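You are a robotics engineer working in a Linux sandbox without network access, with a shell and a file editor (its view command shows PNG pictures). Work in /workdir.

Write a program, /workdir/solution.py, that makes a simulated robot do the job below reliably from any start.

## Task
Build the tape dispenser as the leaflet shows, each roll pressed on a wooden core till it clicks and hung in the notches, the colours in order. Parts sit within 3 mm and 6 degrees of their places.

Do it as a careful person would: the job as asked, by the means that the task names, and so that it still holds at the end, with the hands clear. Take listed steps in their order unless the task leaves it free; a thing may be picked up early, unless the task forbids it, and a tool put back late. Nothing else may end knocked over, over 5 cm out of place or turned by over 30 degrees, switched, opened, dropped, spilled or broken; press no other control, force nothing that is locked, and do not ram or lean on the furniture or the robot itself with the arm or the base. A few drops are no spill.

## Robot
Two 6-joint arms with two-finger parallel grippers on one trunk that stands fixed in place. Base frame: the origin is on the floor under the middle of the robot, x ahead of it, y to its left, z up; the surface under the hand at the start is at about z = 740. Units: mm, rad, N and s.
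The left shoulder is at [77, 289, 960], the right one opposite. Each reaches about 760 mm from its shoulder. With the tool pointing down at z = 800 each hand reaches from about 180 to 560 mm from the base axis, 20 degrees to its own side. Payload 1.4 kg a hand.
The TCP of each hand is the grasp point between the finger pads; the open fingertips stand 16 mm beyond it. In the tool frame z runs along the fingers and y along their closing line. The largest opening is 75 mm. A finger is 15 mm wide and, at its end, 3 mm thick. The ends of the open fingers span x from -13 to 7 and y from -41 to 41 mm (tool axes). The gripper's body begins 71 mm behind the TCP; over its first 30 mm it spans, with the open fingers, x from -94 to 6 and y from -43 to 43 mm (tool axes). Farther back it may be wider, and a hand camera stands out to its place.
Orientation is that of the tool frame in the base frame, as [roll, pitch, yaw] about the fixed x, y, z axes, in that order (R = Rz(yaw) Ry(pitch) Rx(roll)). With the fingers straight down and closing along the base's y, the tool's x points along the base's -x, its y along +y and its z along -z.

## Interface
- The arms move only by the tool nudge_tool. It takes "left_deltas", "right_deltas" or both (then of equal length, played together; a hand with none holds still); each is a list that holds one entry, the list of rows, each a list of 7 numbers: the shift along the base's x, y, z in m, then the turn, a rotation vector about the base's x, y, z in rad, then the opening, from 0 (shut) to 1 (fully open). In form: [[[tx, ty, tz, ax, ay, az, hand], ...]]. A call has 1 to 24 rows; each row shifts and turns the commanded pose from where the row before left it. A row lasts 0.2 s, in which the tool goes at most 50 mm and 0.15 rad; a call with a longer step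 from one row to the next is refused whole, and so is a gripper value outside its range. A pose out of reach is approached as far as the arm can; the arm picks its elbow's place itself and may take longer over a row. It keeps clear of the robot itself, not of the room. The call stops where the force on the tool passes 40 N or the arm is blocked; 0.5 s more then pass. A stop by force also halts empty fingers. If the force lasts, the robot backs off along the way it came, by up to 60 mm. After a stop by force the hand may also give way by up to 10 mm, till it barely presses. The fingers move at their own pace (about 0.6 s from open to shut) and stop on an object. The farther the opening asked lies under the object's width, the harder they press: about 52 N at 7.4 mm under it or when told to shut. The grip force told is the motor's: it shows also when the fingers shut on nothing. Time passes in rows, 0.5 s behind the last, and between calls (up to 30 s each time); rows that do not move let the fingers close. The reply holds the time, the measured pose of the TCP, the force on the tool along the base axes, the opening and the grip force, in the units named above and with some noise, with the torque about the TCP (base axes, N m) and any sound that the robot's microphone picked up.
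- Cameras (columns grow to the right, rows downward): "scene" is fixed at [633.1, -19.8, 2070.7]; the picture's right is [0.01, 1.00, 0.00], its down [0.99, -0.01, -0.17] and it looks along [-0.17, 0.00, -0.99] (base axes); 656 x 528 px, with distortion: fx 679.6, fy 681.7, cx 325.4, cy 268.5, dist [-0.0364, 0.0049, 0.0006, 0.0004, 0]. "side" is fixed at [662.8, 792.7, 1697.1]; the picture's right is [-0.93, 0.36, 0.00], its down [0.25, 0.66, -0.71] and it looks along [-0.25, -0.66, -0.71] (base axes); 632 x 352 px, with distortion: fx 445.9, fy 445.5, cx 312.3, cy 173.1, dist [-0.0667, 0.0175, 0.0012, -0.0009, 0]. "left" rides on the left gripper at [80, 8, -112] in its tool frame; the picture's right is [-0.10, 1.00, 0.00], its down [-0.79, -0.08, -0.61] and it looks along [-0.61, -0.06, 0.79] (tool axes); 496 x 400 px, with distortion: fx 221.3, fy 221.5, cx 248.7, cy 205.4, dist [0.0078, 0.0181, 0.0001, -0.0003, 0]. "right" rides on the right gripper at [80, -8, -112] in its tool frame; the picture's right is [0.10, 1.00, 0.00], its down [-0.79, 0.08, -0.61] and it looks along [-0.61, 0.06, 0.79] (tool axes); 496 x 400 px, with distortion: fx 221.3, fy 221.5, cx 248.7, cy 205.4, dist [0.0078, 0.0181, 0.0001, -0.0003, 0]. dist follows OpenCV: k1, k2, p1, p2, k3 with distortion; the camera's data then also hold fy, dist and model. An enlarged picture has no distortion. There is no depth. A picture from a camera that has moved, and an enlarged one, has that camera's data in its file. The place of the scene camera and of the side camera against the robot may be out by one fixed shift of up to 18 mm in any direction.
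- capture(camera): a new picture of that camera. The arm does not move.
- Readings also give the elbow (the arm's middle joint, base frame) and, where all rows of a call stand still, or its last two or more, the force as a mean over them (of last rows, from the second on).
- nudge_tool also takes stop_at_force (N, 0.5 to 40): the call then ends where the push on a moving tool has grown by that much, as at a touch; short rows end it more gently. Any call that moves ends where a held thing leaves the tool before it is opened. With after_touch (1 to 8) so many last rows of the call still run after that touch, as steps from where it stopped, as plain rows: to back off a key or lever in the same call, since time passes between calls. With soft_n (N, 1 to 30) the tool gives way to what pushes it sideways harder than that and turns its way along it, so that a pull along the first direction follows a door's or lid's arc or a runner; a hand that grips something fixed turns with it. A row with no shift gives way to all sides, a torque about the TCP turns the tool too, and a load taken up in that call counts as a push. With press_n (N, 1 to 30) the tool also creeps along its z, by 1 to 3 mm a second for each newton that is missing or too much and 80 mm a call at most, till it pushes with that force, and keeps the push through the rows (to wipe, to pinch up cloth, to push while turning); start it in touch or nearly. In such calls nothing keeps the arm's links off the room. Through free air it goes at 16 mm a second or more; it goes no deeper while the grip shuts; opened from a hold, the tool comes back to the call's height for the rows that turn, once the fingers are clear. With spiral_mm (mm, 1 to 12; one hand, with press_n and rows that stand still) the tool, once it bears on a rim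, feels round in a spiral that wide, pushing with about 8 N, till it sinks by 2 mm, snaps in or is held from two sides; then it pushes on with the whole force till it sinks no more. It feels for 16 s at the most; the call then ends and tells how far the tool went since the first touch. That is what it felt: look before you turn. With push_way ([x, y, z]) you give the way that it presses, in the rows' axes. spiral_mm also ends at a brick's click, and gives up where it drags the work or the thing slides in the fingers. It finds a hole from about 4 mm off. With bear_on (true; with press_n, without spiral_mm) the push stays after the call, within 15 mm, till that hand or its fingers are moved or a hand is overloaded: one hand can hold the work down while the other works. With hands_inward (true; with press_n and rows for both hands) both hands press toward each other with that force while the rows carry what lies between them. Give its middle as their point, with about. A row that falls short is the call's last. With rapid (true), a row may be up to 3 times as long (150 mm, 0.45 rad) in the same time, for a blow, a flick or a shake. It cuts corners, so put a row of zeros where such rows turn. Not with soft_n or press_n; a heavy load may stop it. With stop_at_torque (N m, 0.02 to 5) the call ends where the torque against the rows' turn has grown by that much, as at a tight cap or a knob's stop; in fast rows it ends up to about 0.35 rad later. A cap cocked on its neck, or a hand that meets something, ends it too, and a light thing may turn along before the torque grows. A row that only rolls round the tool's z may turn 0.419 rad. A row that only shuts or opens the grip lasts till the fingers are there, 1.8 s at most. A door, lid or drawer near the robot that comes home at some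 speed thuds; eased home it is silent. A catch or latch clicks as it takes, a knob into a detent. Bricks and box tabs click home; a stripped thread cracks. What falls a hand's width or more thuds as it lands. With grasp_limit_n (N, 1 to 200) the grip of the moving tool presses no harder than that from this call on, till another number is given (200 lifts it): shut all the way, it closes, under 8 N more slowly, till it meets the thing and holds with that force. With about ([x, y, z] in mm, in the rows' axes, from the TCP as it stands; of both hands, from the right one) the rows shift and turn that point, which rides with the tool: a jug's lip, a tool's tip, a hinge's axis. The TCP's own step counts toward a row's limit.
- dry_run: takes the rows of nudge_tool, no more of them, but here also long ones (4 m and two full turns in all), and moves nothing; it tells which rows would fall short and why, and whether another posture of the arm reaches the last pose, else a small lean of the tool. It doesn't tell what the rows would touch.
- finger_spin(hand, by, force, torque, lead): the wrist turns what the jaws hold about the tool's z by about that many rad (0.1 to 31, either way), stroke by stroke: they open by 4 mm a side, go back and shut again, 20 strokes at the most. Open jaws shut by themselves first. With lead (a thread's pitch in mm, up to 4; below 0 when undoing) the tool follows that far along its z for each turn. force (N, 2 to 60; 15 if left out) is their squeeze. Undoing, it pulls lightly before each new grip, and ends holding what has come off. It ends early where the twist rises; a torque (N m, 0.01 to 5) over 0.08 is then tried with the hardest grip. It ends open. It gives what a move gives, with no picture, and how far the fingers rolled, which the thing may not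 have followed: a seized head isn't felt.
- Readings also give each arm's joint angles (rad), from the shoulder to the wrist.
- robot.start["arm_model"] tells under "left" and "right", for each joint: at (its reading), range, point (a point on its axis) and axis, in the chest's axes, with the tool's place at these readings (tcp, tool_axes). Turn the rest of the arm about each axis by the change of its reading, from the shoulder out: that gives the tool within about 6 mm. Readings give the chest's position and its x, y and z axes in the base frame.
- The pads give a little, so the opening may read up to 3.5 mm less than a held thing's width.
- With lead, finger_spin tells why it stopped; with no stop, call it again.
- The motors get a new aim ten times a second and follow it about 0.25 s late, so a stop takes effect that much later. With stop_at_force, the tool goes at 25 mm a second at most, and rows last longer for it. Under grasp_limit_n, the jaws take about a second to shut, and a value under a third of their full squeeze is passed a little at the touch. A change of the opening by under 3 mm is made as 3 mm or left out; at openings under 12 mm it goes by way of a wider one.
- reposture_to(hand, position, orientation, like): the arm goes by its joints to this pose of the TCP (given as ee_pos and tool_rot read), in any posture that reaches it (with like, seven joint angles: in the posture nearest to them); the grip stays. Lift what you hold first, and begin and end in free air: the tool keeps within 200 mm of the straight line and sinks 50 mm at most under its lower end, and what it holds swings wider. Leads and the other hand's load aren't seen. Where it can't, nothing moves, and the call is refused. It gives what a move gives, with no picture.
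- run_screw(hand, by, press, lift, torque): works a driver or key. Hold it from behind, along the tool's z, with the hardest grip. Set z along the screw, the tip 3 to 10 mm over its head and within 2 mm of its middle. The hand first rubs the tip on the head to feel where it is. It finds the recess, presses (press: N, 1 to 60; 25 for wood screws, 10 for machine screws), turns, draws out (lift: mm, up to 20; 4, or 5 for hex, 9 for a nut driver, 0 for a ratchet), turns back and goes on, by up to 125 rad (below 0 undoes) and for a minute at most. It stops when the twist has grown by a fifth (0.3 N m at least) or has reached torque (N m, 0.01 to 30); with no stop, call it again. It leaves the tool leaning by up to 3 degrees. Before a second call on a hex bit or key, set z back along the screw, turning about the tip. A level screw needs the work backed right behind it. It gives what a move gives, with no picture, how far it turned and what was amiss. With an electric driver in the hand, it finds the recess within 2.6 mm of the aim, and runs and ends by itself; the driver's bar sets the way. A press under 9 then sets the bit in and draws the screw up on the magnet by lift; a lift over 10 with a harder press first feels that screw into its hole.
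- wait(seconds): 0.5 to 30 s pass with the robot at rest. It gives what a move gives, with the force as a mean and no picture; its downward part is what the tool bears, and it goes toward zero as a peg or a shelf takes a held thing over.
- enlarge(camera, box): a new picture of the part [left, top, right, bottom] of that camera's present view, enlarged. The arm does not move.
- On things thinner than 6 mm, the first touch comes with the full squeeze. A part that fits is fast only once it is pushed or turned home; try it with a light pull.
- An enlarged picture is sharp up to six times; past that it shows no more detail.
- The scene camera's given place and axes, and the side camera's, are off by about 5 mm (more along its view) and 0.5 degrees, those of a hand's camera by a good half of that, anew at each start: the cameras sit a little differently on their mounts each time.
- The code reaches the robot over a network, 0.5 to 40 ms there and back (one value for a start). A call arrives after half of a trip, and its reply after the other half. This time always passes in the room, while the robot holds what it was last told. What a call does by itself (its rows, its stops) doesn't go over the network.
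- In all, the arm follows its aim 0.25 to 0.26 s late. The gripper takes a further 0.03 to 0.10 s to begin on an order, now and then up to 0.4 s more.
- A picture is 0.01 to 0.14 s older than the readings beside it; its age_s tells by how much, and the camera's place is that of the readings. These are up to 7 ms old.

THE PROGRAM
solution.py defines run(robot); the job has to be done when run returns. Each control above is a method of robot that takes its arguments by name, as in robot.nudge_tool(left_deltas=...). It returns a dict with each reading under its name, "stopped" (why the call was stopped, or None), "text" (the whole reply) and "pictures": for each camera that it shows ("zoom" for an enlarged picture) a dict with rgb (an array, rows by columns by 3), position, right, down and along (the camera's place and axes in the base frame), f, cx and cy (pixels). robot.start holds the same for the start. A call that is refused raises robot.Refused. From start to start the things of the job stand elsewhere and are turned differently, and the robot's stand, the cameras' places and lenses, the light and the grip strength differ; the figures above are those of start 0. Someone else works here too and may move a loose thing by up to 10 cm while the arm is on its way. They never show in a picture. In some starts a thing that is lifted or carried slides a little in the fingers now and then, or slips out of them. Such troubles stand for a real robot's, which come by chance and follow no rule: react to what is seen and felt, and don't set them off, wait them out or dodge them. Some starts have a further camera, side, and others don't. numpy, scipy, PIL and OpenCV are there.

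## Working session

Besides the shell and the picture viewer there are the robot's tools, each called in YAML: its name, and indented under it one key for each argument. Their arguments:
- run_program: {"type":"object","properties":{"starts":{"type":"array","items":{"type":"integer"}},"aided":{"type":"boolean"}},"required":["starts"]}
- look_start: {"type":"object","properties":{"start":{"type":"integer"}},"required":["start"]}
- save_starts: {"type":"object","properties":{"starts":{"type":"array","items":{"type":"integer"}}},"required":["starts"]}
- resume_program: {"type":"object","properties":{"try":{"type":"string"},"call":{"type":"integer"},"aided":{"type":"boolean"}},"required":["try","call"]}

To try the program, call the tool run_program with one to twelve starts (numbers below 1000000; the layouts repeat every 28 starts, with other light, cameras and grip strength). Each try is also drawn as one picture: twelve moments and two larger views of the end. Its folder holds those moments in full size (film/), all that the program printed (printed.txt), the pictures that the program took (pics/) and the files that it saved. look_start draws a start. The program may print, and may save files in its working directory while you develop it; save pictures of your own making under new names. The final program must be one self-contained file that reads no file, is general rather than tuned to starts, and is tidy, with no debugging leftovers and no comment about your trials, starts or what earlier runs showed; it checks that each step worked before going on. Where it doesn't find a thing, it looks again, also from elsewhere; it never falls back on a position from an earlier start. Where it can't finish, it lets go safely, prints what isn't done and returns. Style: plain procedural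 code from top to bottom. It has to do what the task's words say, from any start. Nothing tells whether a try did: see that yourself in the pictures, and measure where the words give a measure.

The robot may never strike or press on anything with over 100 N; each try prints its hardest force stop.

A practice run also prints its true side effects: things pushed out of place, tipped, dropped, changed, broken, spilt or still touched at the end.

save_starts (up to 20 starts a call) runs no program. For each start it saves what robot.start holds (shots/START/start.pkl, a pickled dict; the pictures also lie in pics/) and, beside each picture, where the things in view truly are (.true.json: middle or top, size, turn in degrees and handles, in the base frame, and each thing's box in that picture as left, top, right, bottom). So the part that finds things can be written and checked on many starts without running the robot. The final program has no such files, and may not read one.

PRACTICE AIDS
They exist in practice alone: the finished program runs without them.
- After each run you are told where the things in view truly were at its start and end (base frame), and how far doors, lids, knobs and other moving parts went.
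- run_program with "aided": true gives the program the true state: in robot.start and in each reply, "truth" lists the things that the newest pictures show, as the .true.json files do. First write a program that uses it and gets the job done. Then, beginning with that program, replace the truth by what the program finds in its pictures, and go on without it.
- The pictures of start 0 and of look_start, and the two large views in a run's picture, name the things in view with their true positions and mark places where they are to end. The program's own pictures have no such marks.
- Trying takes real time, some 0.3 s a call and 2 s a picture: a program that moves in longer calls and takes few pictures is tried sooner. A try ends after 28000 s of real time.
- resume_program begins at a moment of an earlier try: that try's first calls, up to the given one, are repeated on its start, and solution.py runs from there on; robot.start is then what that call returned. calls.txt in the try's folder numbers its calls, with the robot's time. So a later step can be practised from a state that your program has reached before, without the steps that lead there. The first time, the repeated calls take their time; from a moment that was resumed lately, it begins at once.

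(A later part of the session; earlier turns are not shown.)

```bash
cd /workdir && wc -l src/*.py && cat mk.sh
```

```text
   151 src/a_math.py
   191 src/b_camera.py
   248 src/c_shapes.py
   168 src/c_sight.py
   478 src/d_arm.py
   278 src/e_find.py
   242 src/f_plan.py
   326 src/g_hands.py
   150 src/h_job.py
  2232 total
#!/bin/bash
cd /workdir; cat src/*.py "$@" > solution.py; python -m py_compile solution.py
```

```bash
cd /workdir && cat src/e_find.py
```

```text
# ---------------------------------------------------------------- where everything is

TURNS = np.radians(np.arange(0, 360, 5))


def level(where, z=0.0):
    return flat(*where[:2, 3], yaw_of(where), z)


def move_thing(thing, where):
    """Gives a thing a new pose; what stands in it goes along."""
    for other in job.things:
        if other.on is thing:
            other.pose = where @ inverse(thing.pose) @ other.pose
    thing.pose = where


def add_thing(name, shape, where=None, on=None):
    """Enters a thing; without a pose, as one that has yet to be found."""
    job.things.append(new_thing(name, shape, np.eye(4) if where is None else where, on))
    job.things[-1].lost = where is None
    return job.things[-1]


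def add_room(bench, tiles):
    """Enters the bench beside the work area, and the leaflet that stands along the mat's far edge, before a wall."""
    job.trunk.pose = inverse(bench)
    slope = np.array([(x, y, z) for x in (0, 1500) for y, z in ((-15, 0), (130, 263), (190, 0))], float)
    beside = [block((35, 500), (-315, 0), (0, 32)), block((120, 500), (-315, 0), (0, 70)), slope + (112, 0, 0)]
    add_thing('next bench', make_shape(beside), shift(*MAT_HIGH))
    guesses = [flat(x, MAT_HIGH[1] - y, yaw) for x in range(150, 510, 10) for y in (0, 10) for yaw in (-0.025, 0.025)]
    leaflet = add_thing('leaflet', LEAFLET, max(guesses, key=lambda guess: evidence(LEAFLET, guess, tiles, 6)[0]))
    leaflet.pose = fit(leaflet, tiles, (6, 6, 0.3, 0.01, 0.001, 0.02)).pose
    add_thing('wall', make_shape([block((-500, 1500), (190, 300), (0, 800))]), shift(y=leaflet.pose[1, 3]))


def behind_arms(tiles):
    """Notes in pictures of the scene camera where the arms stand."""
    for tile in tiles:
        tile.hand = [solid for arm in job.arms for solid in arm_solids(arm)]
    return tiles


def look_from_above():
    """Enlarged pictures by the scene camera, with both arms out of its way."""
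    for arm in job.arms:
        park(arm)
    return behind_arms(scene_tiles())


def holder_of(thing):
    return next((arm for arm in job.arms if arm.held is thing), None)


def is_free(shape, where, seat=None, roughly=False):
    """Whether a shape can stand there without cutting into anything but its seat; roughly tries only its heart."""
    heart = apply(where, shape.middle + 0.4 * (shape.skin - shape.middle))
    inner = np.r_[heart, heart * (1, 1, 0) + (0, 0, 6), apply(where, shape.skin[:0] if roughly else shape.skin)]
    things = others(job.jig if shape is CORE else seat, *(arm.held for arm in job.arms))
    return room_for(inner, np.zeros(len(inner)), things) > -3


def play_of(thing):
    """How far a resting thing may be from where it was last seen, along and about its own level axes."""
    if not thing.shape.grips:
        return ON_TABLE * 0.7
    if thing.on is not None and thing.name in ('cheek', 'rail'):
        return np.array([1.2, 1.0, 0.2, 0.003, 0.01, 0.012])
    if abs(thing.pose[2, :3]).max() < 0.99:
        return np.array([2.5, 2.5, 0.8, 0.05, 0.05, 0.001])
    return ON_TABLE * (2.5, 2.5, 2, 2, 2, 2.5 if len(thing.shape.turns) == 1 else 0.01)


def level_frame(thing):
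    return flat(*apply(thing.pose, thing.shape.middle)[:2], yaw_of(thing.pose), thing.pose[2, 3])


def resting_poses(shape, spot):
    """The ways in which a shape may lie at a level pose, each with how far a fit may move it from there."""
    if shape is not CORE:
        return [(spot, ON_TABLE * (6, 6, 1, 1, 1, 5 if shape is BASE else 1))]
    for hole in apply(job.jig.pose, [(*hole, JIG_TOP - CORE_PIN) for hole in HOLES]):
        if np.linalg.norm(hole[:2] - spot[:2, 3]) < 14:
            return [(shift(*hole), ON_TABLE * 1.5)]
    leaning = [(spot @ pose(rz(way) @ rx(0.48), (0, 0, 16)) @ shift(z=-CORE_MIDDLE), (4, 4, 1, 0.15, 0.15, 0.001))
               for way in np.arange(8) * np.pi / 4]
    return [(spot, ON_TABLE * 4)] + leaning


def fit_resting(thing, guesses, pictures, seat=None):
    """The best fit of a thing near the guesses (pose, doubt), judged by those pictures that show it best."""
    shape, fits = thing.shape, []
    for guess, doubt in guesses:
        riders = [new_thing('', rider.shape, guess @ inverse(thing.pose) @ rider.pose) for rider in job.things if rider.on is thing]
        found = fit(new_thing('', shape, guess), pictures, doubt, shift(*apply(guess, shape.middle)), others() + riders)
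        each = [evidence(shape, found.pose, [picture], blockers=others() + riders) for picture in pictures]
        strength, expected = np.cumsum(sorted(each, key=lambda pair: -pair[0] / (pair[1] + 5)), axis=0).T
        found.score, found.seat = (strength / (expected + 25)).max() - 0.06 * (abs(guess[2, :3]).max() < 0.99), seat
        fits.append(found)
        if not 0.3 < max(found.score for found in fits) < 0.8:
            break
    return max(fits, key=lambda found: found.score)


def find_loose(things, pictures):
    """Looks for lost things of one shape in the pictures and enters those found. Returns the doubtful sightings."""
    first, shape, fits = things[0], things[0].shape, []
    for spot, match in candidates(shape, pictures, TURNS if shape is BASE else [0.0]) if shape.spots else ():
        if len(fits) < 2 * len(things) + 4 and is_free(shape, spot, roughly=True):
            fits.append(fit_resting(first, resting_poses(shape, spot), pictures))
            fits[-1].merit = fits[-1].score + 0.3 * match
    likely = [new_thing(first.name, shape, goal.seat.pose @ goal.pose, goal.seat)
              for goal in shape.stores + shape.seats if not goal.seat.lost]
    for thing in likely + [thing for thing in things if thing.pose[:3, 3].any() and not thing.fallen]:
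        if is_free(shape, thing.pose, thing.on):
            fits.append(fit_resting(first, [(thing.pose, play_of(thing))], pictures, thing.on))
            fits[-1].merit = fits[-1].score + 0.12
    fits.sort(key=lambda found: -found.merit)
    for thing in things:
        for found in fits:
            if thing.lost and found.score > 0.55 and found.merit > 0.7 and is_free(shape, found.pose, found.seat):
                move_thing(thing, found.pose)
                thing.lost, thing.fallen, thing.on = False, False, found.seat
    doubtful = [found for found in fits if found.score > 0.4 and is_free(shape, found.pose, found.seat)]
    return [apply(found.pose, shape.corners) for found in doubtful] if any(thing.lost for thing in things) else []


def tumbled_poses(thing, rng, count=4000):
    """Random poses in which a thing may have come to rest, on whatever lies there, near where it was last seen."""
    shape, middle = thing.shape, apply(thing.pose, thing.shape.middle)[:2]
    ground = plane_points(middle - 160, middle + 160, 2)
    heights = np.zeros(ground.shape[:2])
    for other, z in itertools.product(others(), np.arange(2, 62, 2)):
        if np.linalg.norm(other.pose[:2, 3] - middle) < 160 + other.shape.radius:
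            heights = np.maximum(heights, z * (distance(other, ground.reshape(-1, 3) + (0, 0, z - 1)) < 0).reshape(heights.shape))
    points = np.r_[shape.corners, shape.skin] - shape.middle
    points = points[np.unique(np.round(points / 6), axis=0, return_index=True)[1]]
    spots = np.c_[middle + rng.normal(0, 25, (count, 2)), np.zeros(count)]
    axes, spots[:, 2] = np.tile(thing.pose[:3, :3], (count, 1, 1)), np.inf
    for size in [rng.uniform(0, 1.5, (count, 1)), *np.outer(np.geomspace(0.3, 0.02, 50), (1, 1, 0))]:
        tried = Rotation.from_rotvec(rng.normal(size=(count, 3)) * size).as_matrix() @ axes
        placed = points @ tried.transpose(0, 2, 1)
        cells = np.clip(np.rint((placed[..., :2] + (spots[:, :2] - ground[0, 0, :2])[:, None]) / 2), 0, 159).astype(int)
        height = (heights[cells[..., 1], cells[..., 0]] - placed[..., 2]).max(1)
        lower = height < spots[:, 2]
        axes[lower], spots[lower, 2] = tried[lower], height[lower]
    return [pose(*pair) @ shift(*-shape.middle) for pair in zip(axes, spots)]


def find_fallen(thing, pictures, rng):
    """Looks in close pictures for a lost thing that may lie in any way, and enters it if it is found."""
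    def promise(guess):
        found, expected = evidence(thing.shape, guess, pictures, 2.5, others())
        return found / (expected + 100)

    fits = [SimpleNamespace(pose=guess) for guess in sorted(tumbled_poses(thing, rng), key=promise, reverse=True)]
    for count, doubt in ((80, (5, 5, 1.5, 0.08, 0.08, 0.15)), (15, (3, 3, 2, 0.1, 0.1, 0.08)), (5, (1, 1, 1, 0.05, 0.05, 0.03))):
        fits = [fit(new_thing('', thing.shape, found.pose), pictures, doubt, shift(*apply(found.pose, thing.shape.middle)), others())
                for found in fits[:count]]
        fits = [found for found in fits if room_for(apply(found.pose, thing.shape.skin), 0 * thing.shape.skin[:, 0], others()) > -4]
        fits.sort(key=lambda found: -found.score * found.seen / (found.seen + 100))
    return fits


def shown_well(picture, spots):
    sharpness = picture.f / np.linalg.norm(spots - picture.pose[:3, 3], axis=1)
    return in_view(picture, spots, others()) & (sharpness > 0.6) & (sample(picture.rgb, project(picture, spots)).max(1) > 30)


def looking_poses(arm, spots, rng, level_too):
    """Random poses of the tool from which its camera looks down toward the spots, or also across at them."""
    for spot in spots[rng.integers(len(spots), size=2000 if level_too else 150)]:
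        way = np.arctan2(*(spot - arm.shoulder[:3, 3])[1::-1])
        if level_too:
            axes = pointing(way + rng.uniform(-1.8, 1.8), rng.uniform(-0.3, 0.8)) @ rz(rng.uniform(-0.8, 0.8))
            yield pose(axes, spot) @ shift(*(arm.eye[:3, 2] + rng.uniform(-0.5, 0.5, 3)) * -rng.uniform(70, 280))
        else:
            yield pose(pointing(way + rng.uniform(-1, 1), rng.uniform(-0.5, 0.5)),
                       spot + rz(way) @ rng.uniform((-170, -60, 90), (40, 60, 170)))


def viewpoint(spots, rng, facing=None):
    """The free arm, and the angles of its links, with which a hand's camera takes in most of the spots.

    With facing, a view counts the more, the nearer it is and the better it runs along that line.
    """
    best = (0, None, None)
    for arm in [arm for arm in job.arms if not arm.held]:
        things = others() + arm_solids(partner(arm)) * bool(partner(arm).held)
        for tool in looking_poses(arm, spots, rng, facing is not None):
            links = links_for(arm, tool, 0.08)
            if links is not None:
                arm.lens.pose, arm.lens.hand = tool @ arm.eye, hand_solids(tool, FULL_OPENING)
                ways = spots - arm.lens.pose[:3, 3]
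                ranges = np.linalg.norm(ways, axis=1)
                worth = ranges < 340 if facing is None else np.abs(ways @ facing) / ranges ** 2
                if worth.sum() > best[0]:
                    worth = worth[in_view(arm.lens, spots, things)].sum()
                    if worth > best[0] and clearance(arm, links, FULL_OPENING, things) > 35:
                        best = worth, arm, links
    return best[1:]


def find_lost(pictures):
    """Looks for all lost things in the pictures. Returns the doubtful sightings."""
    lost = [thing for thing in job.things if thing.lost]
    return [points for shape in {id(thing.shape): thing.shape for thing in lost}.values()
            for points in find_loose([thing for thing in lost if thing.shape is shape], pictures)]


def search(pictures):
    """Finds the lost things in the pictures; else the hands look at doubtful sightings and where little is shown."""
    rng, pictures, examined = np.random.default_rng(job.searches), list(pictures), [np.full(3, np.inf)]
    job.searches += 1
    spots = plane_points(AREA_LOW + 30, AREA_HIGH - 20, 20, 5).reshape(-1, 3)
    spots = spots[np.min([distance(thing, spots) for thing in others()], axis=0) > 12]
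    looks = sum(shown_well(picture, spots) * 1.0 for picture in pictures)
    last_seen = [apply(thing.pose, thing.shape.corners) for thing in job.things if thing.lost and thing.pose[:3, 3].any()]
    for _ in range(10):
        doubtful = [points for points in find_lost(pictures) + last_seen if np.linalg.norm(examined - points.mean(0), axis=1).min() > 20]
        if not any(thing.lost for thing in job.things):
            return
        for points in doubtful[:1] + [None] * 2:
            dark = (looks <= np.percentile(looks, 12)) & (points is None)
            arm, links = viewpoint(spots[dark] if points is None else points, rng)
            if arm:
                park(partner(arm))
                set_opening(arm, FULL_OPENING)
                travel(arm, links)
                pictures.append(sight(arm, points))
                looks = looks + shown_well(pictures[-1], spots)
            looks = looks + 0.3 * dark
        examined += [points.mean(0) for points in doubtful[:1]]
    raise Trouble('not found: ' + ', '.join(thing.name for thing in job.things if thing.lost))


def look_again():
    """Checks from above that the loose things are where they were last seen, and searches for those that are not."""
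    tiles = look_from_above()
    for thing in others(*(arm.held for arm in job.arms)):
        if thing.shape.grips and thing.shape.spots and thing.on is not job.base:
            found = fit(thing, tiles, play_of(thing))
            thing.lost = found.score < 0.45 and found.seen > 0.6 * evidence(thing.shape, thing.pose, tiles)[1] + 30
    search(tiles)


def find_everything(start):
    """Sets up the frame of the mat, calibrates the arms, and finds the fixtures and the parts."""
    job.trunk, job.mat = add_thing('trunk', TRUNK, shift(z=-TABLE_HEIGHT)), new_thing('mat', None, np.eye(4))
    job.arms = [new_arm(name, start) for name in ('left', 'right')]
    for arm in job.arms:
        reset_aim(arm)
        park(arm)
    job.scene = photograph('scene')
    find_mat(job.scene)
    tiles = scene_tiles()
    refine_scene(tiles)
    bench = bench_frame(job.scene)
    for arm in job.arms:
        arm.shoulder = arm.first_shoulder = inverse(bench) @ shift(z=TABLE_HEIGHT) @ arm.shoulder
    add_room(bench, behind_arms(tiles))
    job.jig, job.base = add_thing('jig', JIG), add_thing('base', BASE)
    rack, holder = add_thing('rack', FULL_RACK), add_thing('holder', FULL_HOLDER)
    find_lost(tiles)
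    pictures = tiles + survey(job.arms[0]) + survey(job.arms[1])
    left, right = (arm.shoulder[:3, 3] for arm in job.arms)
    job.trunk.pose = flat(*(left + right)[:2] / 2, np.arctan2(*(left - right)[1::-1]) - np.pi / 2, -TABLE_HEIGHT) @ shift(-60)
    job.rolls = [add_thing(f'{colour} roll', ROLLS[colour]) for colour in TAPES]
    job.cores = [add_thing('core', CORE) for _ in TAPES]
    search(pictures)
    rack.pose = max((fit(new_thing('', FULL_RACK, rack.pose @ shift(one_cheek)), pictures, ON_TABLE * 2, blockers=others(rack))
                     for one_cheek in (-9, 0, 9)), key=lambda found: found.score).pose
    rack.shape, holder.shape = RACK, HOLDER
    job.cheeks = [add_thing('cheek', CHEEK, level(rack.pose) @ shift(x, 0, FLOOR), rack) for x in RACK_SLOTS]
    job.rail = add_thing('rail', RAIL, level(holder.pose) @ shift(z=FLOOR), holder)
    add_places(rack, holder)
```

```bash
cd /workdir && cat src/g_hands.py src/h_job.py
```

```text
# ---------------------------------------------------------------- taking, handing over and setting down

# How far, and by what angles, a pose may be off: the camera's without the grid, a held part's in the tool's axes.
UNGUIDED = np.array([1.5, 1.5, 1.5, 0.006, 0.006, 0.006])
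IN_FINGERS = np.array([1.3, 0.15, 1.6, 0.002, 0.016, 0.002])
SLID = np.array([6.0, 0.15, 6.0, 0.002, 0.15, 0.002])


def look_at(arm, *things):
    return sight(arm, np.concatenate([apply(thing.pose, thing.shape.corners) for thing in things]))


def track(arm, thing, picture):
    """Fits a resting thing, unless it is hidden, to a hand's picture; without the grid it also serves as the landmark."""
    frame, shake = level_frame(thing), UNGUIDED * (not picture.support)
    for scale, needed in ((1, 0.45), (5, 0.58)):
        play = play_of(thing) * (scale, scale, 1, 1, 1, scale)
        found = fit(thing, [picture], np.hypot(play, shake), frame)
        if found.score > max(needed, 0.6 * (found.seen > 450)):
            where = frame @ twist(np.eye(4), found.x * play ** 2 / (play ** 2 + shake ** 2)) @ inverse(frame) @ thing.pose
            picture.pose = where @ inverse(found.pose) @ picture.pose
            take_bearing(arm, picture)
            return move_thing(thing, where)
        if scale == 1 and found.seen < 50:
            return
    thing.lost = True
    raise Trouble(f'the {thing.name} is not where it was')


def pinched(arm):
    """The held thing's pose in the tool's frame, squared up between the fingers."""
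    off = arm.in_hand @ arm.grip.tool
    return pose(ry(np.arctan2(off[0, 2], off[2, 2])), off[:3, 3] * (1, 0, 1)) @ inverse(arm.grip.tool)


def check_hold(arm, picture, fresh=False):
    """Measures how the held thing sits in the hand, if it is fresh or has clearly slid. Returns whether it may have."""
    arm.held.pose = picture.tool @ pinched(arm)
    kept, slid = (fit(arm.held, [picture], doubt, picture.tool) for doubt in (IN_FINGERS, SLID))
    if slid.score > kept.score + 0.17:
        arm.held.pose = slid.pose
    elif fresh:
        arm.held.pose = kept.pose
    arm.in_hand = inverse(picture.tool) @ arm.held.pose
    return slid.score > kept.score + 0.08


def inspect(arm, seat):
    """Has the other hand look across the fingers, which shows best how far a thing held over its seat has slid."""
    thing, tool = arm.held, tool_now(arm)
    job.searches += 1
    looker, links = viewpoint(apply(thing.pose, thing.shape.skin), np.random.default_rng(job.searches), tool[:3, 1])
    if not looker or route(looker, links) is None:
        return
    set_opening(arm, 0)
    set_opening(looker, FULL_OPENING)
    travel(looker, links)
    picture = look_at(looker, thing, seat)
    track(looker, seat, picture)
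    found = max((fit(thing, [picture], np.hypot(doubt, UNGUIDED / 2), tool) for doubt in (IN_FINGERS, SLID)), key=lambda found: found.score)
    over_seat = inverse(seat.pose) @ found.pose
    picture = look_at(arm, thing, seat)
    track(arm, seat, picture)
    if found.score > 0.5:
        arm.in_hand = inverse(picture.tool) @ seat.pose @ over_seat
        arm.in_hand = pinched(arm)
    park(looker)


def close_on(arm, thing, grip):
    before = tool_now(arm)
    set_opening(arm, 0)
    arm.held, arm.grip, arm.in_hand, thing.on = thing, grip, inverse(before) @ thing.pose, None
    arm.in_hand = pinched(arm)
    check_grip(arm)


def draw_back(arm, way):
    """Moves the tool along a straight line, as far of it as the arm reaches."""
    for share in (1, 0.7, 0.4):
        goal = shift(*share * np.asarray(way)) @ tool_now(arm)
        if links_for(arm, goal, -0.02) is not None:
            return glide(arm, goal, 8)


def reach_for(arm, thing, grip):
    """Brings the open fingers round a resting thing."""
    def above(height):
        tool = thing.pose @ grip.tool
        return shift(*height * upward(tool)) @ tool

    park(partner(arm))
    set_opening(arm, grip.opening)
    travel(arm, links_for(arm, above(HOVER)))
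    planned = thing.pose
    track(arm, thing, look_at(arm, thing))
    if np.linalg.norm(gap(thing.pose, planned)[:3]) > 6:
        raise Trouble(f'the {thing.name} has moved')
    glide(arm, above(32))
    track(arm, thing, look_at(arm, thing))
    settle(arm, above(26), (0, 0, FINGERTIP), (2.5, 1.2, 9))
    glide(arm, above(0), 6)
    settle(arm, above(0), (0, 0, FINGERTIP), (1.4, 1.0, 1.4))
    if np.linalg.norm(gap(tool_now(arm), above(0))[:3]) > 4.5:
        draw_back(arm, HOVER * upward(tool_now(arm)))
        raise Trouble(f'the fingers do not get round the {thing.name}')


def pick(thing, arm, grip, spin):
    """Takes up a resting thing."""
    thing.pose = thing.pose @ spin
    reach_for(arm, thing, grip)
    try:
        close_on(arm, thing, grip)
    except Trouble:
        set_opening(arm, grip.opening)
        draw_back(arm, HOVER * upward(tool_now(arm)))
        raise
    draw_back(arm, HOVER * rising(tool_now(arm)))
    check_hold(arm, look_at(arm, thing), True)


def drag(roll, arm, hook, spin):
    """Draws a roll nearer that lies too far off to be taken."""
    roll.pose = roll.pose @ spin
    reach_for(arm, roll, hook)
    glide(arm, shift(*roll.pose[:3, :3] @ (-DRAG, 0, 2)) @ tool_now(arm), 4)
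    glide(arm, shift(*roll.pose[:3, :3] @ (3, 0, 0)) @ tool_now(arm))
    roll.pose = flat(*(tool_now(arm) @ inverse(hook.tool))[:2, 3], yaw_of(roll.pose))
    draw_back(arm, HOVER * upward(tool_now(arm)))
    track(arm, roll, look_at(arm, roll))


def hand_over(giver, goals):
    """Passes the held thing to the other hand, in a grip that suits the goals."""
    thing, taker = giver.held, partner(giver)
    for grip, spin in second_grips(giver, goals)[:12]:
        cost, giver_links, taker_links = plan_meeting(giver, giver.in_hand @ spin @ grip.tool, grip.opening)
        if np.isfinite(cost):
            break
    else:
        raise Trouble(f'the {thing.name} cannot be handed over')
    giver.in_hand = giver.in_hand @ spin
    giver.grip = SimpleNamespace(**{**vars(giver.grip), 'tool': inverse(spin) @ giver.grip.tool})
    park(taker)
    travel(giver, giver_links)
    check_hold(giver, sight(giver))
    set_opening(taker, grip.opening)
    travel(taker, taker_links)
    try:
        for back in (28, 14, 0):
            thing.pose = tool_now(giver) @ giver.in_hand
            picture, frame = look_at(taker, thing), thing.pose @ shift(*thing.shape.middle)
            near, far = (fit(thing, [picture], scale * np.repeat((1.5, 0.015), 3), frame) for scale in (1, 4))
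            found = far if far.score > near.score + 0.12 else near
            if found.score < 0.4:
                raise Trouble(f'the {taker.name} hand does not see the {thing.name}')
            thing.pose = found.pose
            if found is far:
                giver.in_hand = inverse(tool_now(giver)) @ found.pose
            glide(taker, thing.pose @ grip.tool @ shift(z=-back), 6)
        settle(taker, thing.pose @ grip.tool, (0, 0, FINGERTIP), (1.2, 0.8, 1.2))
        close_on(taker, thing, grip)
    except Trouble:
        thing.lost = thing.fallen = False
        set_opening(taker, grip.opening)
        draw_back(taker, -HOVER * tool_now(taker)[:3, 2])
        raise
    giver.held = None
    set_opening(giver, giver.grip.opening)
    draw_back(giver, -HOVER * tool_now(giver)[:3, 2])
    park(giver)
    check_hold(taker, look_at(taker, thing), True)


def fetch(thing, goals):
    """Gets the thing into a hand that can bring it to one of the goals. Returns that arm and that goal."""
    for arm in job.arms:
        if arm.held is not thing:
            put_away(arm)
    for _ in range(6):
        arm = holder_of(thing)
        if arm:
            actual = SimpleNamespace(tool=inverse(pinched(arm)), release=arm.grip.release)
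            goal = plan_placing(arm, thing, actual, goals, strict=False)[1]
            if goal:
                return arm, goal
            hand_over(arm, goals)
        elif (plan := plan_pick(thing, goals))[1] or (plan := plan_pick(thing, []))[1]:
            pick(thing, *plan[1:])
        elif any(thing.shape is shape for shape in ROLLS.values()) and (plan := plan_drag(thing))[1]:
            drag(thing, *plan[1:])
        else:
            raise Trouble(f'no hand can take the {thing.name}')
    raise Trouble(f'no grip on the {thing.name} will do')


def tool_for(arm, goal, height):
    return shift(z=height) @ goal.seat.pose @ goal.pose @ inverse(arm.in_hand)


def offset(arm, goal):
    """How far the held thing's middle is from the goal, and how it is turned, in the seat's axes."""
    middle = shift(*arm.held.shape.middle)
    return gap(inverse(goal.seat.pose) @ tool_now(arm) @ arm.in_hand @ middle, goal.pose @ middle)


def bring_over(arm, goal):
    """Carries the held thing to well above a goal."""
    links = links_for(arm, tool_for(arm, goal, max(HOVER, goal.entry + 20)), -0.02)
    park(partner(arm))
    travel(arm, links if links is not None else links_for(arm, tool_for(arm, goal, goal.entry + 20), -0.1))


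def line_up(arm, goal, tolerance, wary):
    """Brings the held thing just over its seat, within the tolerance along x and y and about z."""
    def miss():
        return np.abs(offset(arm, goal)[[0, 1, 5]] / tolerance).max()

    bring_over(arm, goal)
    for look in range(8):
        picture = look_at(arm, arm.held, goal.seat)
        suspect = check_hold(arm, picture)
        track(arm, goal.seat, picture)
        if look > 1 and miss() < 1 + 0.1 * (look - 2):
            return
        for attempt in range(4 if look else 0):
            if offset(arm, goal)[2] < goal.entry + 5:
                glide(arm, tool_for(arm, goal, goal.entry + 9))
            glide(arm, tool_for(arm, goal, goal.entry + 2.5))
            if offset(arm, goal)[2] > goal.entry + 9:
                return
            if miss() < 0.9:
                break
        if not look:
            if wary or suspect:
                inspect(arm, goal.seat)
            glide(arm, tool_for(arm, goal, goal.entry + 12))


def bear_down(arm, goal, force):
    """Leads the held thing down to its goal and presses on it. Returns how high above the goal it then is."""
    path = straight_path(arm, tool_for(arm, goal, 0), 2.5)
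    tool, joints, axes = arm_chain(arm, path[-1])
    torque = jacobian(joints, axes, apply(tool @ arm.in_hand, arm.held.shape.middle))[2] * -force / 1000
    follow(arm, path + path[-1:] * 6, False, np.outer(np.r_[np.zeros(len(path)), 0.25, 0.5, 0.75, 1, 1, 1], torque))
    return offset(arm, goal)[2]


def seat_in(arm, goal, tolerance, force=3.0):
    """Sets the held thing into its seat; where it catches, it is drawn back, then lifted and tried a little to the side.

    It aims short: an arm that bears on an edge slips outward, and a hand that leans far over judges its load too near.
    """
    short = (apply(inverse(goal.seat.pose), arm.shoulder[:3, 3]) - goal.pose[:3, 3])[:2]
    short *= (0.5, 0.8) / np.linalg.norm(short)
    lean, home = (goal.pose @ inverse(arm.in_hand))[:2, 2], np.clip(goal.entry / 3, 2, 5)
    aim = (short - 4 * lean * np.linalg.norm(lean) ** 3) * (force > 0)
    for attempt, aside in enumerate(((0, 0), (0, 0), (0, -1.4), (1.2, 0), (-1.2, 0), (0, 1.4), (0, -2.8))):
        trial = new_goal(goal.seat, shift(*(aim + aside)) @ goal.pose, goal.entry)
        line_up(arm, trial, tolerance, attempt % 3 == 1)
        height = offset(arm, goal)[2]
        if height < goal.entry + 9:
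            height = bear_down(arm, trial, force)
            if height > min(home, 3):
                trial.pose = shift(*(1.5 * short * (force > 0))) @ trial.pose
                height = bear_down(arm, trial, max(force, 2))
            if height < home:
                return
        draw_back(arm, (0, 0, max(goal.entry + 15 - height, 10)))
        if height > goal.entry + 9 and attempt:
            break
    raise Trouble(f'the {arm.held.name} does not go into the {goal.seat.name}')


def let_go(arm, seat, where):
    """Releases the held thing, which comes to rest at that pose in the seat's frame, and lifts the hand."""
    thing, arm.held = arm.held, None
    thing.pose, thing.on = seat.pose @ where, seat
    set_opening(arm, arm.grip.release)
    draw_back(arm, HOVER * upward(tool_now(arm)))


def confirm(arm, thing, goals):
    """Looks whether a part that was let go sits at one of the goals."""
    picture = look_at(arm, thing, thing.on)
    track(arm, thing.on, picture)
    track(arm, thing, picture)
    if not place_of(thing, goals):
        raise Trouble(f'the {thing.name} does not sit in the {thing.on.name}')


def put_in(thing, goals):
    """Sets a thing into the best of these slots or holes."""
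    arm, goal = fetch(thing, goals)
    seat_in(arm, goal, (0.6, 0.8, 0.011) if len(thing.shape.turns) == 1 else (0.6, 0.6, 1))
    let_go(arm, goal.seat, goal.pose)
    confirm(arm, thing, goals)


def put_down(thing, goals):
    """Puts a thing on the mat, at the best of these goals."""
    arm, goal = fetch(thing, goals)
    bring_over(arm, goal)
    check_hold(arm, look_at(arm, thing))
    glide(arm, tool_for(arm, goal, 6))
    bear_down(arm, goal, 2)
    let_go(arm, job.mat, shift(*offset(arm, goal)[:2]) @ goal.pose)
    track(arm, thing, look_at(arm, thing))


def put_away(arm):
    """Frees a hand: what it holds goes back to a store, or else onto the mat."""
    thing = arm.held
    if thing and thing.shape.stores:
        put_in(thing, [goal for goal in thing.shape.stores if is_free(thing.shape, goal.seat.pose @ goal.pose, goal.seat)])
    elif thing:
        put_down(thing, mat_goals(thing, [0.0])[:20])


def lay_down(arm):
    """Frees a hand by lowering what it holds onto the mat just as it is."""
    if arm.held:
        put_down(arm.held, mat_goals(arm.held, [0.0, 0.7, -0.7], arm.held.pose[:3, :3])[::5])


# ---------------------------------------------------------------- the job

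EASY = 9.0


def frame_parts():
    """The cheeks and the rail that have yet to be set in, in the order of building, each with its goal."""
    cheeks = [cheek for cheek in job.cheeks if not place_of(cheek, CHEEK.seats)]
    slots = [goal for goal in CHEEK.seats if not any(place_of(cheek, [goal]) for cheek in job.cheeks)]
    return list(zip(cheeks, slots))[::-1] + [(job.rail, goal) for goal in RAIL.seats if not place_of(job.rail, [goal])]


def hanging_goals(x):
    return [new_goal(job.base, hung(x, height, side, 0.65), 76 - height, 0.1 * (height - 46))
            for height in (46, 48, 50, 52) for side in (1, -1)]


def effort(where):
    """How awkward the building would be with the base at that pose; infinite if the hands cannot do it."""
    kept, parts, total = [(thing, thing.pose) for thing in job.things], frame_parts(), 0.0
    job.base.pose, spool = where, new_thing('roll', SPOOLS['red'], np.eye(4))
    for part, goal in parts:
        total += plan_pick(part, [goal])[0] if np.isfinite(total) else 0
        part.pose = where @ goal.pose
    for x in GAPS[[0, -1]]:
        total += min(plan_placing(arm, spool, grip, hanging_goals(x))[0] for arm in job.arms for grip in spool.shape.grips[-2:])
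    for thing, old in kept:
        thing.pose = old
    return total


def place_base():
    """Turns the base to face the robot, and shifts it as little as need be, if the hands cannot build it where it lies."""
    base = job.base
    for _ in range(4):
        if not holder_of(base) and effort(base.pose) < EASY:
            return
        goals = mat_goals(base, np.radians(np.arange(-45, 46, 15)))[:12]
        for goal in goals:
            goal.cost += effort(goal.pose)
        if not holder_of(base) and not plan_pick(base, goals)[1]:
            goals = mat_goals(base, yaw_of(base.pose) * np.array([0.3, 0.5, 0.7]))[:60]
        put_down(base, goals)


def fit_part(part, goal):
    """Sets a cheek into its slot, or the rail into the cheeks."""
    if not holder_of(part) and not any(thing.on is job.base for thing in job.things):
        place_base()
    put_in(part, [goal])


def onto(core_pose):
    """The goal of a roll that is to go onto a core at that pose in the jig."""
    return [new_goal(job.jig, shift(*core_pose[:2, 3], JIG_TOP - CORE_PIN + ROLL_SEAT), 16.5)]


def stand_core(roll):
    """Sees to it that a core stands in the jig, in a hole to which the roll can be brought. Returns that core."""
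    standing = [core for core in job.cores if place_of(core, CORE.stores)]
    if standing:
        return min(standing, key=lambda core: plan_pick(roll, onto(place_of(core, CORE.stores).pose))[0])
    goals = [new_goal(job.jig, goal.pose, goal.entry, min(plan_pick(roll, onto(goal.pose))[0], 5)) for goal in CORE.stores
             if all(distance(thing, apply(job.jig.pose @ goal.pose, ring(22, 15))).min() > 4 for thing in others(job.jig))]
    core = min(job.cores, key=lambda core: 0 if holder_of(core) else min(plan_pick(core, goals)[0], 20 + plan_pick(core, [])[0]))
    put_in(core, goals)
    return core


def press_roll(roll, colour):
    """Presses a roll onto a core in the jig till it clicks, and lifts the two out."""
    core = stand_core(roll)
    arm, goal = fetch(roll, onto(inverse(job.jig.pose) @ core.pose))
    bring_over(arm, goal)
    track(arm, core, look_at(arm, core, job.jig))
    seat_in(arm, goal, (0.8, 0.8, 1), 5)
    forces = [15, 25, 32, 40, 47, 55]
    while 'snap' not in arm.heard and 'click' not in arm.heard:
        if not forces:
            draw_back(arm, (0, 0, HOVER))
            raise Trouble(f'the {roll.name} does not click onto its core')
        bear_down(arm, goal, forces.pop(0))
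    job.things, job.cores = ([thing for thing in things if thing is not core] for things in (job.things, job.cores))
    roll.shape, arm.in_hand = SPOOLS[colour], arm.in_hand @ shift(z=-ROLL_SEAT)
    arm.grip = SimpleNamespace(**{**vars(arm.grip), 'tool': shift(z=ROLL_SEAT) @ arm.grip.tool})
    set_opening(arm, 0)
    draw_back(arm, (0, 0, HOVER))
    check_hold(arm, look_at(arm, roll), True)


def hang_roll(roll, x):
    """Lowers a roll between two cheeks till its pins are in the notches, and lets it sink home."""
    arm, goal = fetch(roll, hanging_goals(x))
    seat_in(arm, goal, (0.6, 1.2, 0.02), 0)
    let_go(arm, job.base, hung(x, NOTCH_SEAT, np.sign(goal.pose[0, 2])))
    confirm(arm, roll, roll.shape.seats)


def open_steps():
    """The steps of the leaflet that are not done, in order, each as (its name, its function, the arguments)."""
    steps = [(f'setting in a {part.name}', fit_part, (part, goal)) for part, goal in frame_parts()]
    for roll, colour, x in zip(job.rolls, TAPES, GAPS):
        if roll.shape is not SPOOLS[colour]:
            steps.append((f'pressing the {roll.name} onto a core', press_roll, (roll, colour)))
        if not place_of(roll, roll.shape.seats):
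            steps.append((f'hanging the {roll.name}', hang_roll, (roll, x)))
    return steps


def build():
    """Does the open steps one by one. After a mishap it takes stock again, and after two it takes a fresh grip."""
    mishaps = 0
    for _ in range(40):
        try:
            for arm in job.arms * (mishaps in (2, 4)):
                put_away(arm)
            if mishaps:
                look_again()
            if not open_steps():
                return
            _, step, arguments = open_steps()[0]
            step(*arguments)
            mishaps = 0
        except Trouble as trouble:
            print('mishap:', trouble)
            mishaps += 1
            if mishaps == 6:
                return


def leave():
    """Frees both hands and takes them clear of the work."""
    for way_out, arm in itertools.product((put_away, lay_down, park), job.arms):
        try:
            way_out(arm)
        except Trouble as trouble:
            print('mishap:', trouble)


def run(robot):
    job.robot = robot
    add_grips()
    try:
        find_everything(robot.start)
    except Trouble as trouble:
        print('nothing is built:', trouble)
        return
    build()
    leave()
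    print('not done: ' + ', '.join(step[0] for step in open_steps()) if open_steps() else 'the dispenser is built')
```

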